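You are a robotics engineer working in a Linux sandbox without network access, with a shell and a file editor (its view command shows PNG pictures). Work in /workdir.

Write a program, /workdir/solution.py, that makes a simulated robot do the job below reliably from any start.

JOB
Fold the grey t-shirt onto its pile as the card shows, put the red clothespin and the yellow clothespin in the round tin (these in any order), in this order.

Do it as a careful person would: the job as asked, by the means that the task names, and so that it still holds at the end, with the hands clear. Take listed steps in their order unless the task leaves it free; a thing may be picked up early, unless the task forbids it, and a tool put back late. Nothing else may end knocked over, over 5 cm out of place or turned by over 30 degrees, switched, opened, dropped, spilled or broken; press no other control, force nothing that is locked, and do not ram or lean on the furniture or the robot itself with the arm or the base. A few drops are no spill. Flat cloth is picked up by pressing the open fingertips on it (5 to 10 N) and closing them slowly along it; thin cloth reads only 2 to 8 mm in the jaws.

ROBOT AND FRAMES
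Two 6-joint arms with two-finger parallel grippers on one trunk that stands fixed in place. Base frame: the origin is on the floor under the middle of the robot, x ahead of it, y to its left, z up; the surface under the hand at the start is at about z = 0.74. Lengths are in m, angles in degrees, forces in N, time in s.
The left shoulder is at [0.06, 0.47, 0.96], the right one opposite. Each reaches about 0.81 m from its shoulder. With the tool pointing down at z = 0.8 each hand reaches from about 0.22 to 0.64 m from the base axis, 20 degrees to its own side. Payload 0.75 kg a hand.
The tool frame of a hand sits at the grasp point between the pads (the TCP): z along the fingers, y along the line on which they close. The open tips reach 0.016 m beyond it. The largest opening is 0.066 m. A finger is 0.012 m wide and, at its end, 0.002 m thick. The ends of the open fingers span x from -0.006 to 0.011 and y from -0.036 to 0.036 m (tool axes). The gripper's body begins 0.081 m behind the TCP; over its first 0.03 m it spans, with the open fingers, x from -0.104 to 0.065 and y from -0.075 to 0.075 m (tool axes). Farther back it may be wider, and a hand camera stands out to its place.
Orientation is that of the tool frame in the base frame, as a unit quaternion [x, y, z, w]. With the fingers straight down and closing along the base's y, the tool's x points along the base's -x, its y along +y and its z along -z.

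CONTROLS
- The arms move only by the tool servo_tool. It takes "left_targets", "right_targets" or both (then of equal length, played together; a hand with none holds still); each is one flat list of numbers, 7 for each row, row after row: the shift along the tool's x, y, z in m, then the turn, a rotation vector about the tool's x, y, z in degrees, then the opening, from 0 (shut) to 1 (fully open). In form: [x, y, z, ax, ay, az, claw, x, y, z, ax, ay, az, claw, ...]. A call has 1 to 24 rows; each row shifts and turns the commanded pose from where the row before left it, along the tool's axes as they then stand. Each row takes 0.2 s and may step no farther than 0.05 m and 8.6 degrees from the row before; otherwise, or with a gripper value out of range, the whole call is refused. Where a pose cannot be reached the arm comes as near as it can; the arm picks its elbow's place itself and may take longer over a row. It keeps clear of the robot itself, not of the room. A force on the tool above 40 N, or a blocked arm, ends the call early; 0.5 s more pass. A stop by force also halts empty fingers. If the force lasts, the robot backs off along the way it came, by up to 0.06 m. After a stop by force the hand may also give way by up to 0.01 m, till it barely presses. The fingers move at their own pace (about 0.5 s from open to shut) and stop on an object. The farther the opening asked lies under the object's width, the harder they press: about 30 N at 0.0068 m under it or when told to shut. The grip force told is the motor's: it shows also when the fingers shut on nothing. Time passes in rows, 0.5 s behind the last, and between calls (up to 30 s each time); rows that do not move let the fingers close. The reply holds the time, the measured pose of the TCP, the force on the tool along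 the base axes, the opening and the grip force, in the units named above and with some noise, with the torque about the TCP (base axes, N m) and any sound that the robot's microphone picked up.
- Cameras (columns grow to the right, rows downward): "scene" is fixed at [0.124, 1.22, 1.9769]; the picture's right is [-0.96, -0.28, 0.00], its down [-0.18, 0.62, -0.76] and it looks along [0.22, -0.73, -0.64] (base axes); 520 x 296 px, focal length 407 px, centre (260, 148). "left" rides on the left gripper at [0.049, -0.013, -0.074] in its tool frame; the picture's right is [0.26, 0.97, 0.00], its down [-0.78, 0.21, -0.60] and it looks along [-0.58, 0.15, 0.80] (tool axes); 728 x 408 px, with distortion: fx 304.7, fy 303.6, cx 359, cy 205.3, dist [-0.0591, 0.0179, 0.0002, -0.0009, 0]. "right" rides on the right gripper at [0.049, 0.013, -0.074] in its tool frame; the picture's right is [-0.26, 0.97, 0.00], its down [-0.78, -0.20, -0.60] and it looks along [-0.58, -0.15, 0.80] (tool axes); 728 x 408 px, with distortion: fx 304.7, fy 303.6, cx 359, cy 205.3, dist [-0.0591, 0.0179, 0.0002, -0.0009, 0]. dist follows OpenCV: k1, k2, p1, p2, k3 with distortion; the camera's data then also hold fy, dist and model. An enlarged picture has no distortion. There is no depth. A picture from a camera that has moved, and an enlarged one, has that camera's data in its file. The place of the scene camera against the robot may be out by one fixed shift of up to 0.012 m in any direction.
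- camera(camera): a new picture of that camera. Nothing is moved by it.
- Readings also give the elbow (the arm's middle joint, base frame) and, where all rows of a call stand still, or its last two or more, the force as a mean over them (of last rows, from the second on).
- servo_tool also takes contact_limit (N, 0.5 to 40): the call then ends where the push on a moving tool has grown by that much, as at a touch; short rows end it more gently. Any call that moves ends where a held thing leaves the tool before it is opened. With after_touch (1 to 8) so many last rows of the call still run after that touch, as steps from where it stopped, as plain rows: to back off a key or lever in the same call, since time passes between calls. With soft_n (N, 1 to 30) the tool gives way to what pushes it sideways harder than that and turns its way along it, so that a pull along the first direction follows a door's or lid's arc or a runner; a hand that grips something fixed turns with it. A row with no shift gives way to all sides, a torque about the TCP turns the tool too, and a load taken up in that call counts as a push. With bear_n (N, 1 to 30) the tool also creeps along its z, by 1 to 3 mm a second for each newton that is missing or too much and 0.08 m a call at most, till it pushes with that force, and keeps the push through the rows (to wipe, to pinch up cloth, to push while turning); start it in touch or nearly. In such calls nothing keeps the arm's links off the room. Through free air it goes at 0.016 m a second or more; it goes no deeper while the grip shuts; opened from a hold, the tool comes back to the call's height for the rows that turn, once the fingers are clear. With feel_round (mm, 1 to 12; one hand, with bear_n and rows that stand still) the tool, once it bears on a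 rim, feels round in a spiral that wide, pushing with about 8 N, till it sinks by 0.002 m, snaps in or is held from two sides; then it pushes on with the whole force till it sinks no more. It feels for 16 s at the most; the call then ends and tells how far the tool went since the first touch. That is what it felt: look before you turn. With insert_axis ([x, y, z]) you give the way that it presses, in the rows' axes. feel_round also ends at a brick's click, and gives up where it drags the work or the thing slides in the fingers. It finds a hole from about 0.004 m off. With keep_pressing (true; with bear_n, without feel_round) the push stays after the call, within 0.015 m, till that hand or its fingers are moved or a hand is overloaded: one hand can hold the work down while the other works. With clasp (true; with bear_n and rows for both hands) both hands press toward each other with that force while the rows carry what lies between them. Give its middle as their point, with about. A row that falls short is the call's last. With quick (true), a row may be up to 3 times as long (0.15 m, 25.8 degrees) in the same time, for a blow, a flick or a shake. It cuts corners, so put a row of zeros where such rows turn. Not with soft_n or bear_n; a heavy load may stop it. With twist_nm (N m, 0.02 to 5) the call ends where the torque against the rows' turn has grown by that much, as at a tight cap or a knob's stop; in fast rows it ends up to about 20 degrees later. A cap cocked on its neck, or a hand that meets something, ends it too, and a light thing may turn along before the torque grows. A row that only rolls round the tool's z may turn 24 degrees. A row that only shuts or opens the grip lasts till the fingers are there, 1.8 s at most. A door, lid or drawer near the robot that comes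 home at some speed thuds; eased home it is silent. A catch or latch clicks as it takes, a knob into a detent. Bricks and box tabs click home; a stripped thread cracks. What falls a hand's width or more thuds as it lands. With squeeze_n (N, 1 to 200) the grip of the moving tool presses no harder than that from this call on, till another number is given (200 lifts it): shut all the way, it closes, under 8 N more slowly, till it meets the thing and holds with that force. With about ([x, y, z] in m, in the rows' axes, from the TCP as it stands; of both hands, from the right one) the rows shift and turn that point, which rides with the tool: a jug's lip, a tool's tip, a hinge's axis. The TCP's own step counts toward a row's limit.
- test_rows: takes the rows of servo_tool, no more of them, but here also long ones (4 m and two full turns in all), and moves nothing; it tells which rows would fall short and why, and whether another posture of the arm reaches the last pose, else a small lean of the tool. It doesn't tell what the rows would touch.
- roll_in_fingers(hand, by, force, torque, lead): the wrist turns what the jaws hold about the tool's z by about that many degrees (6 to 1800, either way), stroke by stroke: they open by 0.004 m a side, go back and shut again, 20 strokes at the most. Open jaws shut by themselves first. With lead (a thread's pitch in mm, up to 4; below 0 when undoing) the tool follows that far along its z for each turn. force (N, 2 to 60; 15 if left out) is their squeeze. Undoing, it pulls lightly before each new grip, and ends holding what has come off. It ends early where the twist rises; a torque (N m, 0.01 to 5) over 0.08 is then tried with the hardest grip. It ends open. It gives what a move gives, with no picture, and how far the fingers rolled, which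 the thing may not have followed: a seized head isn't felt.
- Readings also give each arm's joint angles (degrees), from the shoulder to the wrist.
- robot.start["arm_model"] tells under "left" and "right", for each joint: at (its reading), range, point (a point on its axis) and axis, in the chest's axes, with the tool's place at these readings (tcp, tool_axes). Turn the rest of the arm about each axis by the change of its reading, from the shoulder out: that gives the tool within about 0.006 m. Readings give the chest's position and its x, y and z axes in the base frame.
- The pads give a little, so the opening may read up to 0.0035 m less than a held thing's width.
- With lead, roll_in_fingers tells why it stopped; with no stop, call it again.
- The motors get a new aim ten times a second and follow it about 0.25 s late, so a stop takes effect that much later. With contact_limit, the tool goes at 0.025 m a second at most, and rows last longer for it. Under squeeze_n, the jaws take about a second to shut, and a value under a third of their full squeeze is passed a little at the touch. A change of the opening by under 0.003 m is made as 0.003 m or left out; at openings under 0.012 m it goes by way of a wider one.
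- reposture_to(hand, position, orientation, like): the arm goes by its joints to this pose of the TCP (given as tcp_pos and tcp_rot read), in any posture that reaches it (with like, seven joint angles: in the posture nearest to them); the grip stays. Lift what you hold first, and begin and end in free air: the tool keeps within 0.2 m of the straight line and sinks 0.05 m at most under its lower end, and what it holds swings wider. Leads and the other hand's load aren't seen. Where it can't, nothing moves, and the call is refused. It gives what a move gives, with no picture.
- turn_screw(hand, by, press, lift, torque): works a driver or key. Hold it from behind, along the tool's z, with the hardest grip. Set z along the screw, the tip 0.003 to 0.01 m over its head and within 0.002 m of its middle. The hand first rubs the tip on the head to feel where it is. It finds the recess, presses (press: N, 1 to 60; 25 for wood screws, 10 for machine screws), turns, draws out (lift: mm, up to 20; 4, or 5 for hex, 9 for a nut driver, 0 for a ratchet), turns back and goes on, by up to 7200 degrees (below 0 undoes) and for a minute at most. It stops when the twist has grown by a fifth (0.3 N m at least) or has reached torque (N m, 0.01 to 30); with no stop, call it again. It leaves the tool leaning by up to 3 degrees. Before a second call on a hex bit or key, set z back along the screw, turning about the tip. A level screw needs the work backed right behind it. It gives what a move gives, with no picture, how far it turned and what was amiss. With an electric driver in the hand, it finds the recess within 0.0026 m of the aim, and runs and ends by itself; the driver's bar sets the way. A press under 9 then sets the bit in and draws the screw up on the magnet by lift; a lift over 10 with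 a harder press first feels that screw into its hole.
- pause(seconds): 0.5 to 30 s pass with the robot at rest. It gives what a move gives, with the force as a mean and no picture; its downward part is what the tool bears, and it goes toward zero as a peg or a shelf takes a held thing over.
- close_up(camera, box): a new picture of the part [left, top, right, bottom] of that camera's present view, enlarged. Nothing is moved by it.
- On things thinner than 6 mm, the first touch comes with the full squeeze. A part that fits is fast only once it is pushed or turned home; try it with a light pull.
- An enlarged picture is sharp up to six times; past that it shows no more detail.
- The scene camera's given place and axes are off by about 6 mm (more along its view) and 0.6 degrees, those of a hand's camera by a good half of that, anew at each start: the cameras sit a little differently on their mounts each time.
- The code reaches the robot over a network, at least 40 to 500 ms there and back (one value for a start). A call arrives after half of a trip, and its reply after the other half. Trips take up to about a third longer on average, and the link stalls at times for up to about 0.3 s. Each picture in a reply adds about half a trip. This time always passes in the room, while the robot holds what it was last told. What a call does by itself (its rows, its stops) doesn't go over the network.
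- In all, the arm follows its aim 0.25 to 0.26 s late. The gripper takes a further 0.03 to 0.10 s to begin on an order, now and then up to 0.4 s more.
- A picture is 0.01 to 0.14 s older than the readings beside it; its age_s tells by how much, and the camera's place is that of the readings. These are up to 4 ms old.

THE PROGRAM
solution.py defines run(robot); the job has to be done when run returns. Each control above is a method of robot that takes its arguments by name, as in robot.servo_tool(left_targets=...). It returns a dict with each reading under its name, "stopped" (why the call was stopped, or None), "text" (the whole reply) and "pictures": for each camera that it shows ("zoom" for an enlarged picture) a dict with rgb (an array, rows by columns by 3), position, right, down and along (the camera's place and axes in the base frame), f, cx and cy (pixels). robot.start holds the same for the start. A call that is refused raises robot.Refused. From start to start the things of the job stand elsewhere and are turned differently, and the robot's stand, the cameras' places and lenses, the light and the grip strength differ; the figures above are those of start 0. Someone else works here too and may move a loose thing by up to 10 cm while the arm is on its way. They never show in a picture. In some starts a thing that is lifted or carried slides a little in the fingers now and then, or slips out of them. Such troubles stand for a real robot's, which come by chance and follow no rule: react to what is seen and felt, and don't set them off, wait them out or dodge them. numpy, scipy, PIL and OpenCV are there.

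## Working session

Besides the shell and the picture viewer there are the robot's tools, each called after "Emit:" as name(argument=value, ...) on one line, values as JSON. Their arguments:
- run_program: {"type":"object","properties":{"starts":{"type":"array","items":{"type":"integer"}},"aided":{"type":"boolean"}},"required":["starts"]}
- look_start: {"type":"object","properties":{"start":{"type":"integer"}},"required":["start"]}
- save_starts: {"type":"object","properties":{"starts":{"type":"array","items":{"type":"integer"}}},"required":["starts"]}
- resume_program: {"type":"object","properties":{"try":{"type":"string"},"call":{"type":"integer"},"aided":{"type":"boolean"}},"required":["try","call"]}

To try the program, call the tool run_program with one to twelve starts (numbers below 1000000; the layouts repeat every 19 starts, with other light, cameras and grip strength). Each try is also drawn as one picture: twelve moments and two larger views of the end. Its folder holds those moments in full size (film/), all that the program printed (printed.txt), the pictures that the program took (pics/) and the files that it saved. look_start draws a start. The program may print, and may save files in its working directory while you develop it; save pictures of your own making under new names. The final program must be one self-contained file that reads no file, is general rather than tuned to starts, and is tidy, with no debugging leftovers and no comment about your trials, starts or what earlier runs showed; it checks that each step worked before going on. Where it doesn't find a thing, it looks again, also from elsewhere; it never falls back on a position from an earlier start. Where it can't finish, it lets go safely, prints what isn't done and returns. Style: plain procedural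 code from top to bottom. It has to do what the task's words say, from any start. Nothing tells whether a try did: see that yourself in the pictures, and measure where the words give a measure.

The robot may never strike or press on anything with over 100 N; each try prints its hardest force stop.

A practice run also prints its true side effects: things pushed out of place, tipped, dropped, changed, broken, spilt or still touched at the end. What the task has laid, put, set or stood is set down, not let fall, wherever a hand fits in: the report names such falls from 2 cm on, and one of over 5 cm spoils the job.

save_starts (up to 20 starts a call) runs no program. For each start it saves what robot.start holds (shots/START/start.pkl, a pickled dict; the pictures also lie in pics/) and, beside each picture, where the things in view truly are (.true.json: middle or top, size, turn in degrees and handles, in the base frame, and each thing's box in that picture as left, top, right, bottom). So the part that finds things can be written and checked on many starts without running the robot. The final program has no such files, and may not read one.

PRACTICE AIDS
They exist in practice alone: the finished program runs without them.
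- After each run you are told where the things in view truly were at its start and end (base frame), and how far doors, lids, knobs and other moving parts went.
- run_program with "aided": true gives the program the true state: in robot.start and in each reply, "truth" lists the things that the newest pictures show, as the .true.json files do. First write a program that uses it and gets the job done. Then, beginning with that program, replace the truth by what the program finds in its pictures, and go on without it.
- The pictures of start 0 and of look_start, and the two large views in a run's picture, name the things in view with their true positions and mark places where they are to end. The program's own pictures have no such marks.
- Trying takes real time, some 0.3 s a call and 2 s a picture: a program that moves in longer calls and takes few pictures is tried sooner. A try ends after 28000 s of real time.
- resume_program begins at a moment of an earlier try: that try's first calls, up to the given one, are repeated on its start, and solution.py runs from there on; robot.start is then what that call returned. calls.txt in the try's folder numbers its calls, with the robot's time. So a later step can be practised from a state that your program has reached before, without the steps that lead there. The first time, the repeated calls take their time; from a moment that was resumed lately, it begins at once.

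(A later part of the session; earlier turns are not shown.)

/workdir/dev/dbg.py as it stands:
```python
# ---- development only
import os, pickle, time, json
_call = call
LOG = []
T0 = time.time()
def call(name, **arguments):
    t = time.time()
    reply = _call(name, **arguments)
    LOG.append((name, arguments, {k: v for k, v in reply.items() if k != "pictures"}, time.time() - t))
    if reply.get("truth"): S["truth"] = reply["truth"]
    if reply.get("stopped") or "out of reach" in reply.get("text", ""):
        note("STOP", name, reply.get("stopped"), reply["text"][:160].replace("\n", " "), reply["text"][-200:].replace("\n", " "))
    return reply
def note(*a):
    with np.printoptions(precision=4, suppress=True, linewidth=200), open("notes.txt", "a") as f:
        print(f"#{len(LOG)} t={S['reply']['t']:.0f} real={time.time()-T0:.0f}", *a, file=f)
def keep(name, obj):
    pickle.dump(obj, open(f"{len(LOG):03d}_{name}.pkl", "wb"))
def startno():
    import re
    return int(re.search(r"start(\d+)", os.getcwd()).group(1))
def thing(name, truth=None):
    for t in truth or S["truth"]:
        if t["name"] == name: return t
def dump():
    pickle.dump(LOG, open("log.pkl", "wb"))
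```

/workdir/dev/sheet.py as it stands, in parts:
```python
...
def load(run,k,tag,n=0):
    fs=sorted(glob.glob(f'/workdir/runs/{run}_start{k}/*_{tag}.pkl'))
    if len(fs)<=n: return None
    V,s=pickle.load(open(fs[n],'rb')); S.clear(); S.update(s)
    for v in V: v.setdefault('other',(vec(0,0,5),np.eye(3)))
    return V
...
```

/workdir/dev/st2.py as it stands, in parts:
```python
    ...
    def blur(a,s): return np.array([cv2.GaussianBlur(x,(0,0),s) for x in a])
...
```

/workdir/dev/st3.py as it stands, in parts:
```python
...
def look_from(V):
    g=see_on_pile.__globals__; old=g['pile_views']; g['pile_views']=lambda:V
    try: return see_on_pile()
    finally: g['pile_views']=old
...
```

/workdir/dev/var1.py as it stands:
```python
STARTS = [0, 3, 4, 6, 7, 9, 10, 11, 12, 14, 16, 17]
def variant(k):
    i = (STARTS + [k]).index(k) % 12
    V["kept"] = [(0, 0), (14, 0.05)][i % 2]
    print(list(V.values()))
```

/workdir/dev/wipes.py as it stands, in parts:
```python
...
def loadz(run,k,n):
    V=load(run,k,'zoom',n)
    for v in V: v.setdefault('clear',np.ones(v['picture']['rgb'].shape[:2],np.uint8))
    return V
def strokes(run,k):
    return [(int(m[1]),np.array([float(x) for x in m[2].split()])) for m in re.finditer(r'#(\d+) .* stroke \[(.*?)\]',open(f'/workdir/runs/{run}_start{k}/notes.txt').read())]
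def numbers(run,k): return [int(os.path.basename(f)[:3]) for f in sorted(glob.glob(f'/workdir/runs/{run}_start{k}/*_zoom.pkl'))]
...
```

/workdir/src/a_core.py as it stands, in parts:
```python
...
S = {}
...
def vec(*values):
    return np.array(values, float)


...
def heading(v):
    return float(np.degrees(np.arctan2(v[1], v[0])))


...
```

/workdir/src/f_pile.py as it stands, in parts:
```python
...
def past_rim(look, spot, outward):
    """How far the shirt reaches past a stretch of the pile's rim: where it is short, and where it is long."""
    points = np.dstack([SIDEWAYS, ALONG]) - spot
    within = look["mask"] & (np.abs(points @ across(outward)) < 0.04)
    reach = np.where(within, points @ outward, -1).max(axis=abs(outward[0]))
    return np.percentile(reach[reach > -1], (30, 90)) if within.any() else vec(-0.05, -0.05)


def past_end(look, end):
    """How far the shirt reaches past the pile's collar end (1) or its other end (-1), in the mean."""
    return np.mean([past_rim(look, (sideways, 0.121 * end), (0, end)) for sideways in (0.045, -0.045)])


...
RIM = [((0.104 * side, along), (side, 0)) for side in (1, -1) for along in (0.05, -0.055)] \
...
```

```bash
cd /workdir; cat > dev/eff.py <<'EOF'
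import sys; sys.path.insert(0,'/workdir/dev')
from wipes import *
run=sys.argv[1]; D={}
for k in sys.argv[2].split(','):
    W=strokes(run,k); nums=numbers(run,k); D[k]=[]
    for n in range(1,len(nums)):
        V=loadz(run,k,n); look=look_from(V); w=[w for c,w in W if nums[n]<=c<(nums+[9999])[n+1]]
        D[k].append(dict(look=look,bare=S['bare'],stroke=w[0] if w else None,n=n,call=nums[n],pile=S['pile']['middle'],collar=S['pile']['collar']))
pickle.dump(D,open(f'/tmp/looks{run}.pkl','wb'))
EOF
python dev/eff.py 018 3,4,6,7,9,10,11,12,14,16,17
cat > dev/eff2.py <<'EOF'
import sys; sys.path.insert(0,'/workdir/dev')
from st3 import *
D=pickle.load(open(f'/tmp/looks{sys.argv[1]}.pkl','rb'))
def feats(l): return 1000*vec(l['line'](.08),l['line'](-.07),past_end(l,1),past_end(l,-1),*[past_rim(l,s,o).mean() for s,o in RIM[:4]],l['level'],cv2.blur(l['heights'],(5,5))[20:-20,20:-20].max())
print('          lineC lineF  endC endF  Lc Lf Rc Rf  lvl top')
for k,rows in D.items():
    print('==',k,rows[0]['pile'],round(heading(rows[0]['collar'])))
    for r in rows:
        w=r['stroke']; print('%2d'%r['n'],' '.join('%4d'%round(x) for x in feats(r['look'])),'' if w is None else ' (%4d,%4d)+(%3d,%3d) F%.1f'%(*(1000*w[:4]),w[5]))
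EOF
python dev/eff2.py 018
```

```text
          lineC lineF  endC endF  Lc Lf Rc Rf  lvl top
== 3 [ 0.434 -0.613] 25
 1   -2   13   13   -3   -1    1   -5   -9   34   52  (  43,  80)+( 22,  0) F1.0
 2    5   13   14   -4    4    4   -5   -9   32   50  ( -39,  80)+(-25,  0) F1.0
 3   -6   13   17   -4    3    3    7   -9   32   40  (  38,  80)+( 26,  0) F1.0
 4    7   14   14   -5   10    6    4   -9   32   40  ( -37,  80)+(-27,  0) F1.0
 5   -4   13   16   -3    9    4    6   -9   30   39  ( -31, -70)+(-33,  0) F1.0
 6  -10   -4   14   -5    6  -12   13    7   28   38  (  40, -70)+( 24,  0) F1.0
 7   -8    7   13   -3    7   -1   12    4   28   38  ( -38, -70)+(-26,  0) F1.0
 8  -11   -4   13    0    5  -14   15   11   26   38  ( -96,  50)+( 16,  0) F2.5
 9   -9   -6   13   -2    5  -14   16   12   26   36  ( -96,  50)+( 16,  0) F2.5
10   -9   -6   12   -2    5  -14   15   12   28   40  (  58, -55)+( 16,  0) F2.5
11   -8    2   12   -2    6   -7   15   10   26   38 
== 4 [ 0.398 -0.715] 6
 1   12   11    0   -6   -1    1   -9   -9   32   42  ( -33,  80)+(-31,  0) F1.0
 2   -8    5    4   -9   -5   -1   -3   -7   34   42  (  36,  80)+( 28,  0) F1.0
 3    8   10    5   -7    1    0   -8   -8   32   40  ( -37,  80)+(-27,  0) F1.0
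 4   -6    6    7   -7   -7   -1   -1   -7   32   40  (  39,  80)+( 25,  0) F1.0
 5    6    8    9   -6   -3    0   -5   -7   30   40  ( -36, -70)+(-28,  0) F1.0
 6    1   -7    7   -7  -12  -17   -4    6   30   46  (  37, -70)+( 27,  0) F1.0
 7    6    4    7   -6   -6   -1   -3    2   30   38  ( -41, -70)+(-23,  0) F1.0
 8    2  -11    5   -2  -12  -13   -3   14   28   38  ( -96, -55)+( 16,  0) F2.5
 9   -1   -8    6   -1  -14  -14   -3   13   28   38  ( -96, -55)+( 16,  0) F2.5
10   -1   -7    5   -1  -11  -13   -3   12   30   38 
== 6 [ 0.415 -0.46 ] 4
 1  -14    3    7  -23  -11   -1   -4  -27   38   69  (   5,   1)+(-105,-105) F0.0
 2  -15  -15    3   -1  -10   -6    1   -3   34   46  (  30,  80)+( 34,  0) F1.0
 3    8  -11    6    2    0   -2    1   -3   32   44  ( -36,  80)+(-28,  0) F1.0
 4   -6  -13    8    2  -12   -4   10   -2   32   44  (  39,  80)+( 26,  0) F1.0
 5    6  -10    8    3    3   -2    7   -2   32   44  ( -38,  80)+(-26,  0) F1.0
 6   -4  -13    9    2  -10   -4   13    0   30   42  (  31, -70)+( 33,  0) F1.0
 7    1    5    2   11    0    9   10   -9   28   43  ( -40, -70)+(-25,  0) F1.0
== 7 [ 0.447 -0.608] 4
 1    8   14    6   19   -1   -4  -15  -16   32   46  ( -37,  80)+(-27,  0) F1.0
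 2   -7   12    6   21   -5   -2   -8  -14   30   46  (  38,  80)+( 27,  0) F1.0
 3    4   13    7   20   -3   -4  -12  -15   30   48  ( -40,  80)+(-24,  0) F1.0
 4   -6   12    8   21   -4   -2   -8  -15   30   44  (  39,  80)+( 25,  0) F1.0
 5    0   13    7   18   -4   -4  -10  -15   30   47  ( -32, -70)+(-32,  0) F1.0
 6  -10   -3    5   19   -9   -4  -10   -9   28   45  (  41, -70)+( 23,  0) F1.0
 7   -5    4    4   22   -6   -5   -9  -11   28   44  ( -41, -70)+(-23,  0) F1.0
 8  -12   -6    3   20  -10   -8  -10   -9   28   42  (  45,-110)+(  0, 24) F2.5
 9  -12   -5   16   13  -16  -14    5   -5   28   46  ( -45,-110)+(  0, 20) F2.5
10   -8   -6   22    6  -13  -11    3   -8   28   44  (  58, -55)+( 16,  0) F2.5
11   -9   -3   21    6  -13   -8    3   -8   28   46  (  39,   8)+( 17,  0) F1.0
12    0    1   20    6   -3   -9   -2   -8   26   40  ( -45,-110)+(  0, 16) F2.5
13    0    0   21    5   -3   -9   -2   -8   28   44  ( -44,  10)+(-12,  0) F1.0
14   -4   -2   21    5  -10  -12    3   -8   26   40 
== 9 [ 0.501 -0.531] -16
 1    0    0  -12  -26   -9  -17   -7   -7   38   66  (   7, -31)+( 83,-83) F0.0
 2   14   16  -15   26   -8   -1  -10   -5   30   46  ( -31,  80)+(-33,  0) F1.0
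 3    6   14  -15   24   -8   -1   -6   -5   28   42  (  50,  80)+( 20,  0) F1.0
 4   10   15  -15   24   -8   -1   -6   -5   28   48  ( -34,  80)+(-30,  0) F1.0
 5    0   12  -15   25  -10   -2   -5   -2   28   42  (  45,  80)+( 20,  0) F1.0
 6    6   13  -15   24   -8   -1   -4   -2   28   50  ( -31, -70)+(-33,  0) F1.0
 7   -6   -7  -16   31  -10  -16    1   13   28   40  (  38, -70)+( 26,  0) F1.0
 8    6    2  -17   29  -10  -12   -1   12   26   40  ( -43, -70)+(-21,  0) F1.0
 9   -4   -7  -17   27  -10  -15    2   16   26   38  ( -45,-110)+(  0, 30) F2.5
10    1   -7   28    0    0  -16    2   17   26   38  ( -96, -55)+( 22,  0) F2.5
11   -1   -6   27    9    0  -14    2   17   26   57  (  44,  74)+( 13,  0) F1.0
12    1   -5   27   12    1  -17    2   16   26   42  (  39, -75)+( 17,  0) F1.0
13    3   -5   28   10    1  -19    2   16   26   41  (  45,-110)+(  0, 22) F2.5
14    0   -3   27    9    1  -20    2   16   26   36  ( -96, -55)+( 20,  0) F2.5
15    2    0   28    9    4  -13    1    9   26   36  (  56, -55)+( 18,  0) F2.5
16    7    2   28   12    5  -13    1    8   26   40  ( -45,-110)+(  0, 22) F2.5
17    3    2   28   13    5  -14    1    8   24   36 
== 10 [ 0.429 -0.729] 30
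 1   -4   30    0   -9   -8   -8  -13   -7   40   64  ( -12, -10)+(-88,-88) F0.0
 2    6   -6   -6    1   -9  -13   -9    4   34   46  ( -39,  80)+(-25,  0) F1.0
 3  -13   -9   -2    1   -7  -13   -5    7   34   44  (  31,  80)+( 33,  0) F1.0
 4   13   -4   -5    1    3  -12   -7    3   32   46  (  40, -70)+( 24,  0) F1.0
 5   14    8   -6    1    5   -4  -13    1   30   46  ( -37, -70)+(-27,  0) F1.0
 6    7   -9   -8    7   -1   -8   -2   13   30   42  (  45,-110)+(  0, 18) F2.5
 7    7  -10   -8    5    1  -11   -2   14   30   44  (  45,-110)+(  0, 18) F2.5
 8    9  -10   -8    5    1  -12   -3   13   30   42  ( -96, -55)+( 14,  0) F2.5
 9    9   -9   -9    5    0  -13   -2   14   30   42  ( -96, -55)+( 16,  0) F2.5
10    6   -4   -8    7   -1  -11   -3   13   30   44  ( -60,  50)+(-14,  0) F2.5
11   -7   -9   -3    7   -7  -10   -2   17   30   42  ( -60,  50)+(-14,  0) F2.5
12  -15  -11   -3    7  -10  -11   -1   17   30   42  (  30,  80)+( 17,  0) F1.0
13   -6  -10   -3    7   -8  -12    0   17   30   40 
== 11 [ 0.495 -0.516] 17
 1    1    8    8    3   -5    5  -14  -13   36   50  ( -43,  80)+(-21,  0) F1.0
 2  -13    7    8    3  -11    2   -7  -11   36   52  (  32,  80)+( 32,  0) F1.0
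 3    5    8    8    3   -1    6  -11  -13   34   48  ( -40,  80)+(-24,  0) F1.0
 4   -9    7    8    5   -9    3  -12  -10   32   46  ( -38, -70)+(-26,  0) F1.0
 5  -14   -5    7   11  -10   -2   -3   -3   30   42  (  40, -70)+( 24,  0) F1.0
 6  -10    3    5   12   -9    2   -6   -6   30   42  ( -42, -70)+(-22,  0) F1.0
 7  -16   -8    3   14   -5   -4   -2    1   30   41  (  45,-110)+(  0, 20) F2.5
 8  -14   -9   20    6  -19  -12   14    1   30   40  (  54,  50)+( 20,  0) F2.5
 9   -6   -7   20    7  -14  -14   15    2   28   39  ( -96,  50)+( 16,  0) F2.5
10   -9   -8   20    7  -15  -14   15    3   28   39  ( -96,  50)+( 16,  0) F2.5
11   -9   -9   20    9  -16  -16   15    3   28   38  (  58,  50)+( 16,  0) F2.5
12   -7   -9   20    9  -15  -14   14    3   28   40  (  45,-110)+(  0, 14) F2.5
13   -7   -9   20    9  -15  -14   14    2   28   39  ( -45,-110)+(  0, 14) F2.5
14   -5   -8   20    8  -15  -14   15    2   28   38  ( -45,-110)+(  0, 14) F2.5
15   -5   -8   20    8  -15  -14   14    1   28   38 
== 12 [ 0.405 -0.509] 17
 1  -15   -4   -6   13  -18   -1  -13   -8   40   50  (  30,  80)+( 34,  0) F1.0
 2    2    1   -6   15    0    3  -14  -10   38   50  ( -42,  80)+(-22,  0) F1.0
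 3  -10   -3   -2   16   -2    2   -8   -7   36   48  (  42, -70)+( 22,  0) F1.0
 4   -7    6   -4   18    1   10   -9  -11   32   48  ( -38, -70)+(-26,  0) F1.0
 5  -14   -7   -6   22   -3    5   -7   -4   28   46  (  38, -70)+( 26,  0) F1.0
 6  -12    6   -6   22    2   14  -11  -13   28   43  (  45,-110)+(  0, 28) F2.5
 7  -19    5   20    7   -2   12   17   -7   28   46  (  26,  80)+( 21,  0) F1.0
 8  -16    6   20    6    0   13   17  -10   28   46  ( -96,  50)+( 18,  0) F2.5
 9  -14    6   20    6    0   13   16   -9   28   46  ( -96,  50)+( 18,  0) F2.5
10  -13    6   19    7    1   13   15  -11   28   44  (  96, -55)+(-14,  0) F2.5
11  -13    1   20    6   -1    6   17   -3   28   44  (  45,-110)+(  0, 16) F2.5
12  -12    0   20    6   -1    6   17   -2   28   48  (  38,  16)+( 18,  0) F1.0
13   -2    2   21    5    2    7   17   -4   30   48  (  45,  10)+( 12,  0) F1.0
14    2    5   21    5    4    9   17    1   30   47 
== 14 [ 0.457 -0.573] 5
 1  -25   -2   13   -7  -11    5   -7   -9   34   48  (  20,  80)+( 44,  0) F1.0
 2   10    9   12  -12   12    9  -13  -19   34   54  ( -35,  80)+(-29,  0) F1.0
 3  -16    1   15   -9    6    6   -9  -14   32   46  ( -43, -70)+(-21,  0) F1.0
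 4  -15   -5   15   -6    6    5   -7   -7   30   44  (  40, -70)+( 24,  0) F1.0
 5  -12    6   15   -1    8   15  -11  -13   28   44  ( -39, -70)+(-25,  0) F1.0
 6  -12   -4   15   -1    7   10   -9   -8   28   42  (  32,  80)+( 15,  0) F1.0
 7   -9   -2   15   -1    9   10  -10   -9   28   42 
== 16 [ 0.546 -0.47 ] 0
 1    0    0  -15  -21   -8  -18  -12   -9   36   74  ( -45, -75)+(-12,  0) F1.0
 2    0    0  -16   -8   -8  -17  -10   -9   36   72  (  39, -43)+( 60,-60) F0.0
 3   -5   38  -21   15  -10   -8  -13  -21   32   66  (  -6, -70)+(-41,  0) F1.0
 4   13   -5  -24   21   -8  -17  -10    2   28   50  (   0,  42)+(  0, 26) F2.5
 5    9   -6  -14   24  -12  -20  -10    3   28   44  (  45,-110)+(  0, 30) F2.5
 6    4   -6   22   15  -18  -16   14    8   26   43  (  45,-110)+(  0, 22) F2.5
 7    3   -6   23   13  -18  -12   15    8   26   42  (  55,  50)+( 18,  0) F2.5
 8    7   -4   23   16  -10  -15   16    8   26   42  ( -45,-110)+(  0, 20) F2.5
 9    8   -6   26    8  -10  -11   14   10   26   42 
== 17 [ 0.465 -0.631] -5
 1    2   -3  -10    9  -13   -8  -12    2   36   64  ( -43,  80)+(-21,  0) F1.0
 2  -14   -6   -2    9  -12   -7  -11    3   34   56  (  31,  80)+( 33,  0) F1.0
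 3   -6   -5   -2    9  -12   -9  -11    3   32   54  ( -50,  80)+(-20,  0) F1.0
 4  -14   -7    0   10  -10   -8   -8    4   32   54  (  37, -70)+( 27,  0) F1.0
 5   -3    2   -1   10  -10   -3   -9    0   30   54  ( -43, -70)+(-21,  0) F1.0
 6   -9   -7   -4   13   -9   -8  -11    7   28   54  (  37, -70)+( 27,  0) F1.0
 7    1   -1   -5   14  -10   -4   -9    2   30   54  (  44, -10)+( 12,  0) F1.0
 8    1   -1   -6   15  -10   -3  -10    2   28   54  (  44,  -8)+( 12,  0) F1.0
 9    3   -1   -6   14  -10   -3   -9    4   28   52  (  45,-110)+(  0, 20) F2.5
10   -2   -2    6   10  -14   -6    3    3   28   52  (  45,-110)+(  0, 18) F2.5
11   -5   -3   12    5  -17   -5    7    5   28   55  (  56,  50)+( 18,  0) F2.5
12    2   -2   13    4  -16   -9    7    5   30   54  (  57,  50)+( 16,  0) F2.5
13    6   -2   12    3  -16   -9    7    5   30   50  (  57, -55)+( 16,  0) F2.5
14    6    2   13    4  -17   -2    7    5   30   49 
```

```bash
cd /workdir; wc -l src/*.py dev/wrap.py dev/var1.py dev/dbg.py; cat src/a_core.py
```

```text
  360 src/a_core.py
  316 src/b_see.py
  238 src/c_things.py
  137 src/d_cloth.py
  221 src/e_shirt.py
  281 src/f_pile.py
   23 src/g_run.py
  101 dev/wrap.py
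    5 dev/var1.py
   26 dev/dbg.py
 1708 total
import itertools
import re

import cv2
import numpy as np
from scipy.spatial import cKDTree
from scipy.spatial.transform import Rotation

HANDS = ("left", "right")
SIDE = {"left": 1, "right": -1}
SHOULDER = {"left": np.array([0.06, 0.47, 0.96]), "right": np.array([0.06, -0.47, 0.96])}
TABLE = 0.74
UP = np.array([0.0, 0.0, 1.0])

# What is known during one run: the robot, its last reply, the aims of the hands, the map.
S = {}


# ---------------------------------------------------------------- small geometry

def vec(*values):
    return np.array(values, float)


def at(xy, z):
    return vec(xy[0], xy[1], z)


def length(v):
    return float(np.linalg.norm(v))


def unit(v):
    return np.asarray(v, float) / max(length(v), 1e-9)


def heading(v):
    return float(np.degrees(np.arctan2(v[1], v[0])))


def toward(degrees):
    return vec(np.cos(np.radians(degrees)), np.sin(np.radians(degrees)))


def across(v):
    return vec(-v[1], v[0])


def wrap(degrees, period=360):
    return (degrees + period / 2) % period - period / 2


def spin(axis, degrees):
    """Rotation about the x, y or z axis (0, 1, 2)."""
    c, s = np.cos(np.radians(degrees)), np.sin(np.radians(degrees))
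    j, k = (axis + 1) % 3, (axis + 2) % 3
    R = np.eye(3)
    R[j, j], R[j, k], R[k, j], R[k, k] = c, -s, s, c
    return R


def tipped(R, degrees, azimuth):
    """R with a downward tool leaned so that its fingers point more toward the azimuth."""
    return spin(2, azimuth) @ spin(1, -degrees) @ spin(2, -azimuth) @ R


def tool(closing, lean=0.0, azimuth=0.0):
    """Tool pointing down, closing along the given heading, then leaned toward the azimuth."""
    return tipped(spin(2, closing - 90) @ np.diag([-1.0, 1.0, -1.0]), lean, azimuth)


def turn_between(R1, R2):
    return Rotation.from_matrix(R1.T @ R2).as_rotvec(degrees=True)


# ---------------------------------------------------------------- the arms

UPPER_ARM, FOREARM, HAND = vec(0.06, 0.0, 0.3), 0.3, 0.2
FLANGE = np.array([[0.0, 0.0, 1.0], [0.0, 1.0, 0.0], [-1.0, 0.0, 0.0]])
MIRROR = vec(-1, 1, 1, -1, 1, -1)
LOWEST_JOINTS = vec(-150, -85, 22, -110, 8, -170)
HIGHEST_JOINTS = vec(150, 68.5, 165, 110, 123, 170)


def chain(hand, q):
    """Elbow, wrist, TCP and tool axes for waist, shoulder, elbow, roll, pitch and roll angles."""
    R = spin(2, q[0])
    elbow = SHOULDER[hand] + R @ spin(1, q[1]) @ UPPER_ARM
    R = R @ spin(1, q[1] + q[2] - 90)
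    wrist = elbow + FOREARM * R[:, 0]
    R = R @ spin(0, q[3]) @ spin(1, q[4])
    return elbow, wrist, wrist + HAND * R[:, 0], R @ spin(0, q[5]) @ FLANGE


def pose_of(hand, q):
    return chain(hand, q)[2:]


def joints_for(hand, p, R):
    """Joint angles of the elbow-up posture for a pose, or None beyond the arm's length."""
    w = p - HAND * R[:, 2] - SHOULDER[hand]
    d, a, b = length(w), length(UPPER_ARM), FOREARM
    if not 0.02 < d < a + b - 1e-4:
        return None
    crank = np.arctan2(UPPER_ARM[0], UPPER_ARM[2])
    shoulder = np.arctan2(length(w[:2]), w[2]) - np.arccos((a * a + d * d - b * b) / (2 * a * d)) - crank
    elbow = np.pi - np.arccos((a * a + b * b - d * d) / (2 * a * b)) + crank
    M = (spin(2, heading(w)) @ spin(1, np.degrees(shoulder + elbow) - 90)).T @ R @ FLANGE.T
    return np.degrees([np.arctan2(w[1], w[0]), shoulder, elbow, np.arctan2(M[1, 0], -M[2, 0]),
                       np.arccos(np.clip(M[0, 0], -1, 1)), np.arctan2(M[0, 1], M[0, 2])])


def read_joints(hand, reply):
    q = np.delete(reply[hand + "_joint angles"], 2)
    return q * MIRROR if hand == "left" else q


def reaches(hand, p, R):
    q = joints_for(hand, p, R)
    if q is None:
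        return False
    q = q - S["errors"][hand][:6]
    return bool(np.all(q >= LOWEST_JOINTS) and np.all(q <= HIGHEST_JOINTS))


def clears_stand(p, R):
    """Whether the gripper's body stays off the robot's own stand."""
    x, _, z = p - 0.11 * R[:, 2]
    return p[0] > 0.21 and x > 0.255 - 0.65 * (z - 0.87)


def other(hand):
    return HANDS[hand == "left"]


def bearing(hand, p):
    return heading(np.asarray(p[:2]) - SHOULDER[hand][:2])


def within_reach(hand, p, R):
    """The pose itself, or else with the least outward lean, or else drawn in toward the shoulder."""
    inward = unit(SHOULDER[hand] + 0.1 * UP - p)
    for short in np.arange(0, 0.3, 0.004):
        for lean in range(0, 100, 1 if short == 0 else 3):
            pose = p + short * inward, tipped(R, lean, bearing(hand, p))
            if pose[0][2] + (0.07 if pose[1][2, 2] > -0.62 else 1) < TABLE + 0.14:
                break
            if reaches(hand, *pose):
                return pose
    return None


def where(hand):
    """The true pose of the TCP: the readings, corrected by the calibration."""
    reply = S["reply"]
    read = np.array(reply[hand + "_tcp_pos"]), Rotation.from_quat(reply[hand + "_tcp_rot"]).as_matrix()
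    q = read_joints(hand, reply)
    (p0, R0), (p1, R1) = pose_of(hand, q), pose_of(hand, q + S["errors"][hand][:6])
    return read[0] + p1 - p0, R1 @ R0.T @ read[1]


def fingertips(p, R):
    return p + R @ vec(0.0025, 0, 0.016)


def tcp_for(tips, R):
    return tips - R @ vec(0.0025, 0, 0.016)


def call(name, **arguments):
    reply = getattr(S["robot"], name)(**arguments)
    if "left_tcp_pos" in reply:
        S["reply"] = reply
    return reply


def take_stock(hand):
    """Go on from where the hand is measured to be."""
    reply = S["reply"]
    S["sent"][hand] = np.array(reply[hand + "_tcp_pos"]), Rotation.from_quat(reply[hand + "_tcp_rot"]).as_matrix()
    S["aim"][hand] = (*where(hand), S["aim"][hand][2])


def turning(hand, start, end, count):
    """The tool's axes between two poses: a small turn is made directly, a large one as the joints go."""
    q0, q1 = joints_for(hand, *start[:2]), joints_for(hand, *end[:2])
    turn, shares = turn_between(start[1], end[1]), np.linspace(0, 1, count + 1)
    if q0 is None or q1 is None or (length(turn) < 45 and np.abs(q1 - q0).max() < 150):
        return start[1] @ Rotation.from_rotvec(np.outer(shares, turn), degrees=True).as_matrix()
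    return [pose_of(hand, q0 + f * (q1 - q0))[1] for f in shares]


def plan_leg(hand, start, end, count):
    """Poses along a straight line."""
    poses = []
    for f, R in zip(np.arange(1, count + 1) / count, turning(hand, start, end, count)[1:]):
        pose = within_reach(hand, start[0] + f * (end[0] - start[0]), R) or (poses[-1] if poses else start)[:2]
        poses.append((*pose, start[2] + f * (end[2] - start[2])))
    return poses


def as_sent(hand, pose):
    q = joints_for(hand, *pose[:2])
    return pose[:2] if q is None else pose_of(hand, q - S["errors"][hand][:6])


def move(*way, tries=3):
    """Move through waypoints {hand: (position, axes, opening)}; None keeps a value.

    A waypoint may also give "rows" (at least so many) or "step" (m per row at most).
    Returns False if the robot ended the move early. High over the table, where the joints' friction
    alone can pass for a push, the move is taken up again after a stop.
    """
    hands = [h for h in HANDS if any(h in w for w in way)]
    if not hands:
        return True
    aim, sent = dict(S["aim"]), dict(S["sent"])
    rows = []
    for n, w in enumerate(way):
        ends, count = {}, w.get("rows", 1)
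        for h in hands:
            p, R, grip = [old if new is None else new for old, new in zip(aim[h], w.get(h, (None,) * 3))]
            ends[h] = (*(within_reach(h, p, R) or aim[h][:2]), grip)
            axes = turning(h, aim[h], ends[h], 6)
            count = max(count, length(ends[h][0] - aim[h][0]) / w.get("step", 0.046),
                        6 * max(length(turn_between(a, b)) for a, b in zip(axes, axes[1:])) / 8.2)
        for poses in zip(*[plan_leg(h, aim[h], ends[h], int(np.ceil(count - 1e-6))) for h in hands]):
            goal = {h: as_sent(h, pose) for h, pose in zip(hands, poses)}
            shift = {h: goal[h][0] - sent[h][0] for h in hands}
            turn = {h: turn_between(sent[h][1], goal[h][1]) for h in hands}
            parts = int(max(max(length(shift[h]) / 0.0495, length(turn[h]) / 8.55) for h in hands)) + 1
            for _ in range(parts):
                row = {"waypoint": n}
                for h, pose in zip(hands, poses):
                    p, R = sent[h]
                    sent[h] = p + shift[h] / parts, R @ Rotation.from_rotvec(turn[h] / parts, degrees=True).as_matrix()
                    row[h] = [*(R.T @ shift[h] / parts), *(turn[h] / parts), np.clip(pose[2], 0, 1)], sent[h], pose
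                rows.append(row)
        aim.update(ends)
    for batch in np.array_split(rows, -(-len(rows) // 24)):
        targets = {h + "_targets": [float(v) for row in batch for v in row[h][0]] for h in hands}
        reply = call("servo_tool", **targets)
        for h in hands:
            _, S["sent"][h], S["aim"][h] = batch[-1][h]
        if reply["stopped"] or "out of reach" in reply["text"]:
            for h in hands:
                take_stock(h)
            pushed = re.match(r"stopped in row (\d+).*force", reply["stopped"] or "")
            if pushed and tries > 1 and all(S["aim"][h][0][2] > TABLE + 0.2 for h in hands):
                return move(*way[batch[min(int(pushed[1]), len(batch)) - 1]["waypoint"]:], tries=tries - 1)
            return False
    return True


def lag(hand):
    """How far the hand has come to rest short of its aim."""
    return S["aim"][hand][0] - where(hand)[0]


def posture(hand, q, grip=1.0):
    """Waypoint for joint angles that are given for the left arm."""
    return (*pose_of(hand, vec(*q) * (1 if hand == "left" else MIRROR)), grip)


# ---------------------------------------------------------------- cameras

# The open fingers in a picture of the left hand's camera; the right one sees them mirrored.
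FINGERS = ([(0, 85), (290, 80), (292, 140), (157, 408), (0, 408)],
           [(425, 175), (450, 130), (660, 226), (728, 236), (728, 408), (460, 408)])
# Likely size of each error: six joint offsets (degrees), the camera's turn (degrees) and shift (m).
ERROR_SIZE = vec(1.5, 1.0, 1.0, 3, 3, 3, 0.3, 0.3, 0.3, 0.0025, 0.0025, 0.0025)


def photograph(hand):
    picture = call("camera", camera=hand)["pictures"][hand]
    clear = np.zeros(picture["rgb"].shape[:2], np.uint8)
    clear[3:-3, 3:-3] = 1
    cv2.fillPoly(clear, [np.array(finger) for finger in FINGERS], 0)
    return {"hand": hand, "picture": picture, "joints": read_joints(hand, S["reply"]),
            "clear": clear if hand == "left" else clear[:, ::-1].copy(), "other": where(other(hand))}


def camera_pose(view, errors):
    """True place and axes (as columns: right, down, along) of the camera that took a view."""
    picture, hand, q = view["picture"], view["hand"], view["joints"]
    (p0, R0), (p1, R1) = pose_of(hand, q), pose_of(hand, q + errors[:6])
    axes = R1 @ R0.T @ np.array([picture["right"], picture["down"], picture["along"]]).T
    axes = axes @ spin(0, errors[6]) @ spin(1, errors[7]) @ spin(2, errors[8])
    return p1 + R1 @ R0.T @ (np.array(picture["position"]) - p0) + axes @ errors[9:12], axes


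def pixels_of(view, points):
    """Where points of the base frame show in a view, and the camera's place."""
    picture = view["picture"]
    place, axes = camera_pose(view, S["errors"][view["hand"]])
    d = (points - place) @ axes
    x, y = np.moveaxis(d[..., :2] / np.maximum(d[..., 2:], 1e-3), -1, 0)
    r2 = np.minimum(x * x + y * y, 3.0)
    k1, k2, p1, p2, k3 = picture["dist"]
    gain = 1 + r2 * (k1 + r2 * (k2 + r2 * k3))
    u = picture["cx"] + picture["f"] * (x * gain + 2 * p1 * x * y + p2 * (r2 + 2 * x * x))
    v = picture["cy"] + picture["fy"] * (y * gain + 2 * p2 * x * y + p1 * (r2 + 2 * y * y))
    return np.where((r2 < 3.0)[..., None], np.stack([u, v], -1) - 0.5, -1e4).astype(np.float32), place


def features(view):
    """Rays (in the camera's axes) and descriptors of the distinctive spots of a view."""
    picture = view["picture"]
    grey = cv2.cvtColor(picture["rgb"], cv2.COLOR_RGB2GRAY)
    spots, marks = cv2.SIFT_create(1200, contrastThreshold=0.015).detectAndCompute(grey, view["clear"])
    if len(spots) < 3:
        return np.zeros((3, 3)), np.zeros((3, 128), np.float32)
    K = np.array([[picture["f"], 0, picture["cx"]], [0, picture["fy"], picture["cy"]], [0, 0, 1]])
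    flat = cv2.undistortPoints(np.array([[s.pt] for s in spots]) + 0.25, K, vec(*picture["dist"]))[:, 0]
    rays = np.c_[flat, np.ones(len(flat))]
    return rays / np.linalg.norm(rays, axis=1)[:, None], np.sqrt(marks / marks.sum(1, keepdims=True))


def calibrate(views):
    """Find the joint and camera errors for which the rays to the same spots meet. Returns how many do."""
    found = [features(view) for view in views]
    pairs = []
    for i, j in itertools.combinations(range(len(views)), 2):
        alike = found[i][1] @ found[j][1].T
        best = alike.argmax(1)
        second, first = np.sqrt(np.maximum(2 - 2 * np.sort(alike, 1)[:, -2:], 0)).T
        for n in np.flatnonzero((first < 0.75 * second) & (alike.argmax(0)[best] == np.arange(len(best)))):
            pairs.append([i, j, *found[i][0][n], *found[j][0][best[n]]])
    if len(pairs) < 50:
        return 0
    pairs = np.array(pairs)
    i, j = pairs[:, :2].astype(int).T

    def misses(x):
        errors = dict(zip(HANDS, x.reshape(2, -1) * ERROR_SIZE))
        places, axes = map(np.array, zip(*[camera_pose(view, errors[view["hand"]]) for view in views]))
        a, b = np.einsum("nij,nj->ni", axes[i], pairs[:, 2:5]), np.einsum("nij,nj->ni", axes[j], pairs[:, 5:8])
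        base = places[j] - places[i]
        spread = (np.cross(a, base) ** 2).sum(1) + (np.cross(b, base) ** 2).sum(1)
        return views[0]["picture"]["f"] * (np.cross(a, b) * base).sum(1) / np.sqrt(spread + 1e-12)

    x = np.zeros(2 * len(ERROR_SIZE))
    for scale in (25, 20, 15, 12, 8, 6, 4, 3, 2, 1.5, 1, 1, 0.8, 0.8, 0.8):
        miss = misses(x)
        slope = np.array([misses(x + 1e-4 * e) - miss for e in np.eye(len(x))]).T / 1e-4
        weight = 1 / (scale * (1 + (miss / scale) ** 2)) ** 2
        x -= np.linalg.solve(slope.T @ (slope * weight[:, None]) + np.eye(len(x)), slope.T @ (weight * miss) + x)
    S["errors"] = dict(zip(HANDS, x.reshape(2, -1) * ERROR_SIZE))
    for hand in HANDS:
        q = joints_for(hand, *S["sent"][hand])
        S["aim"][hand] = (*pose_of(hand, q + S["errors"][hand][:6]), S["aim"][hand][2])
    return int(np.sum(np.abs(misses(x)) < 1.5))


def begin(robot):
    S.clear()
    S.update(robot=robot, reply=robot.start, sent={}, closing={}, axes={}, aim={h: (None, None, 1.0) for h in HANDS},
             errors={h: np.zeros(len(ERROR_SIZE)) for h in HANDS})
    for hand in HANDS:
        take_stock(hand)
```

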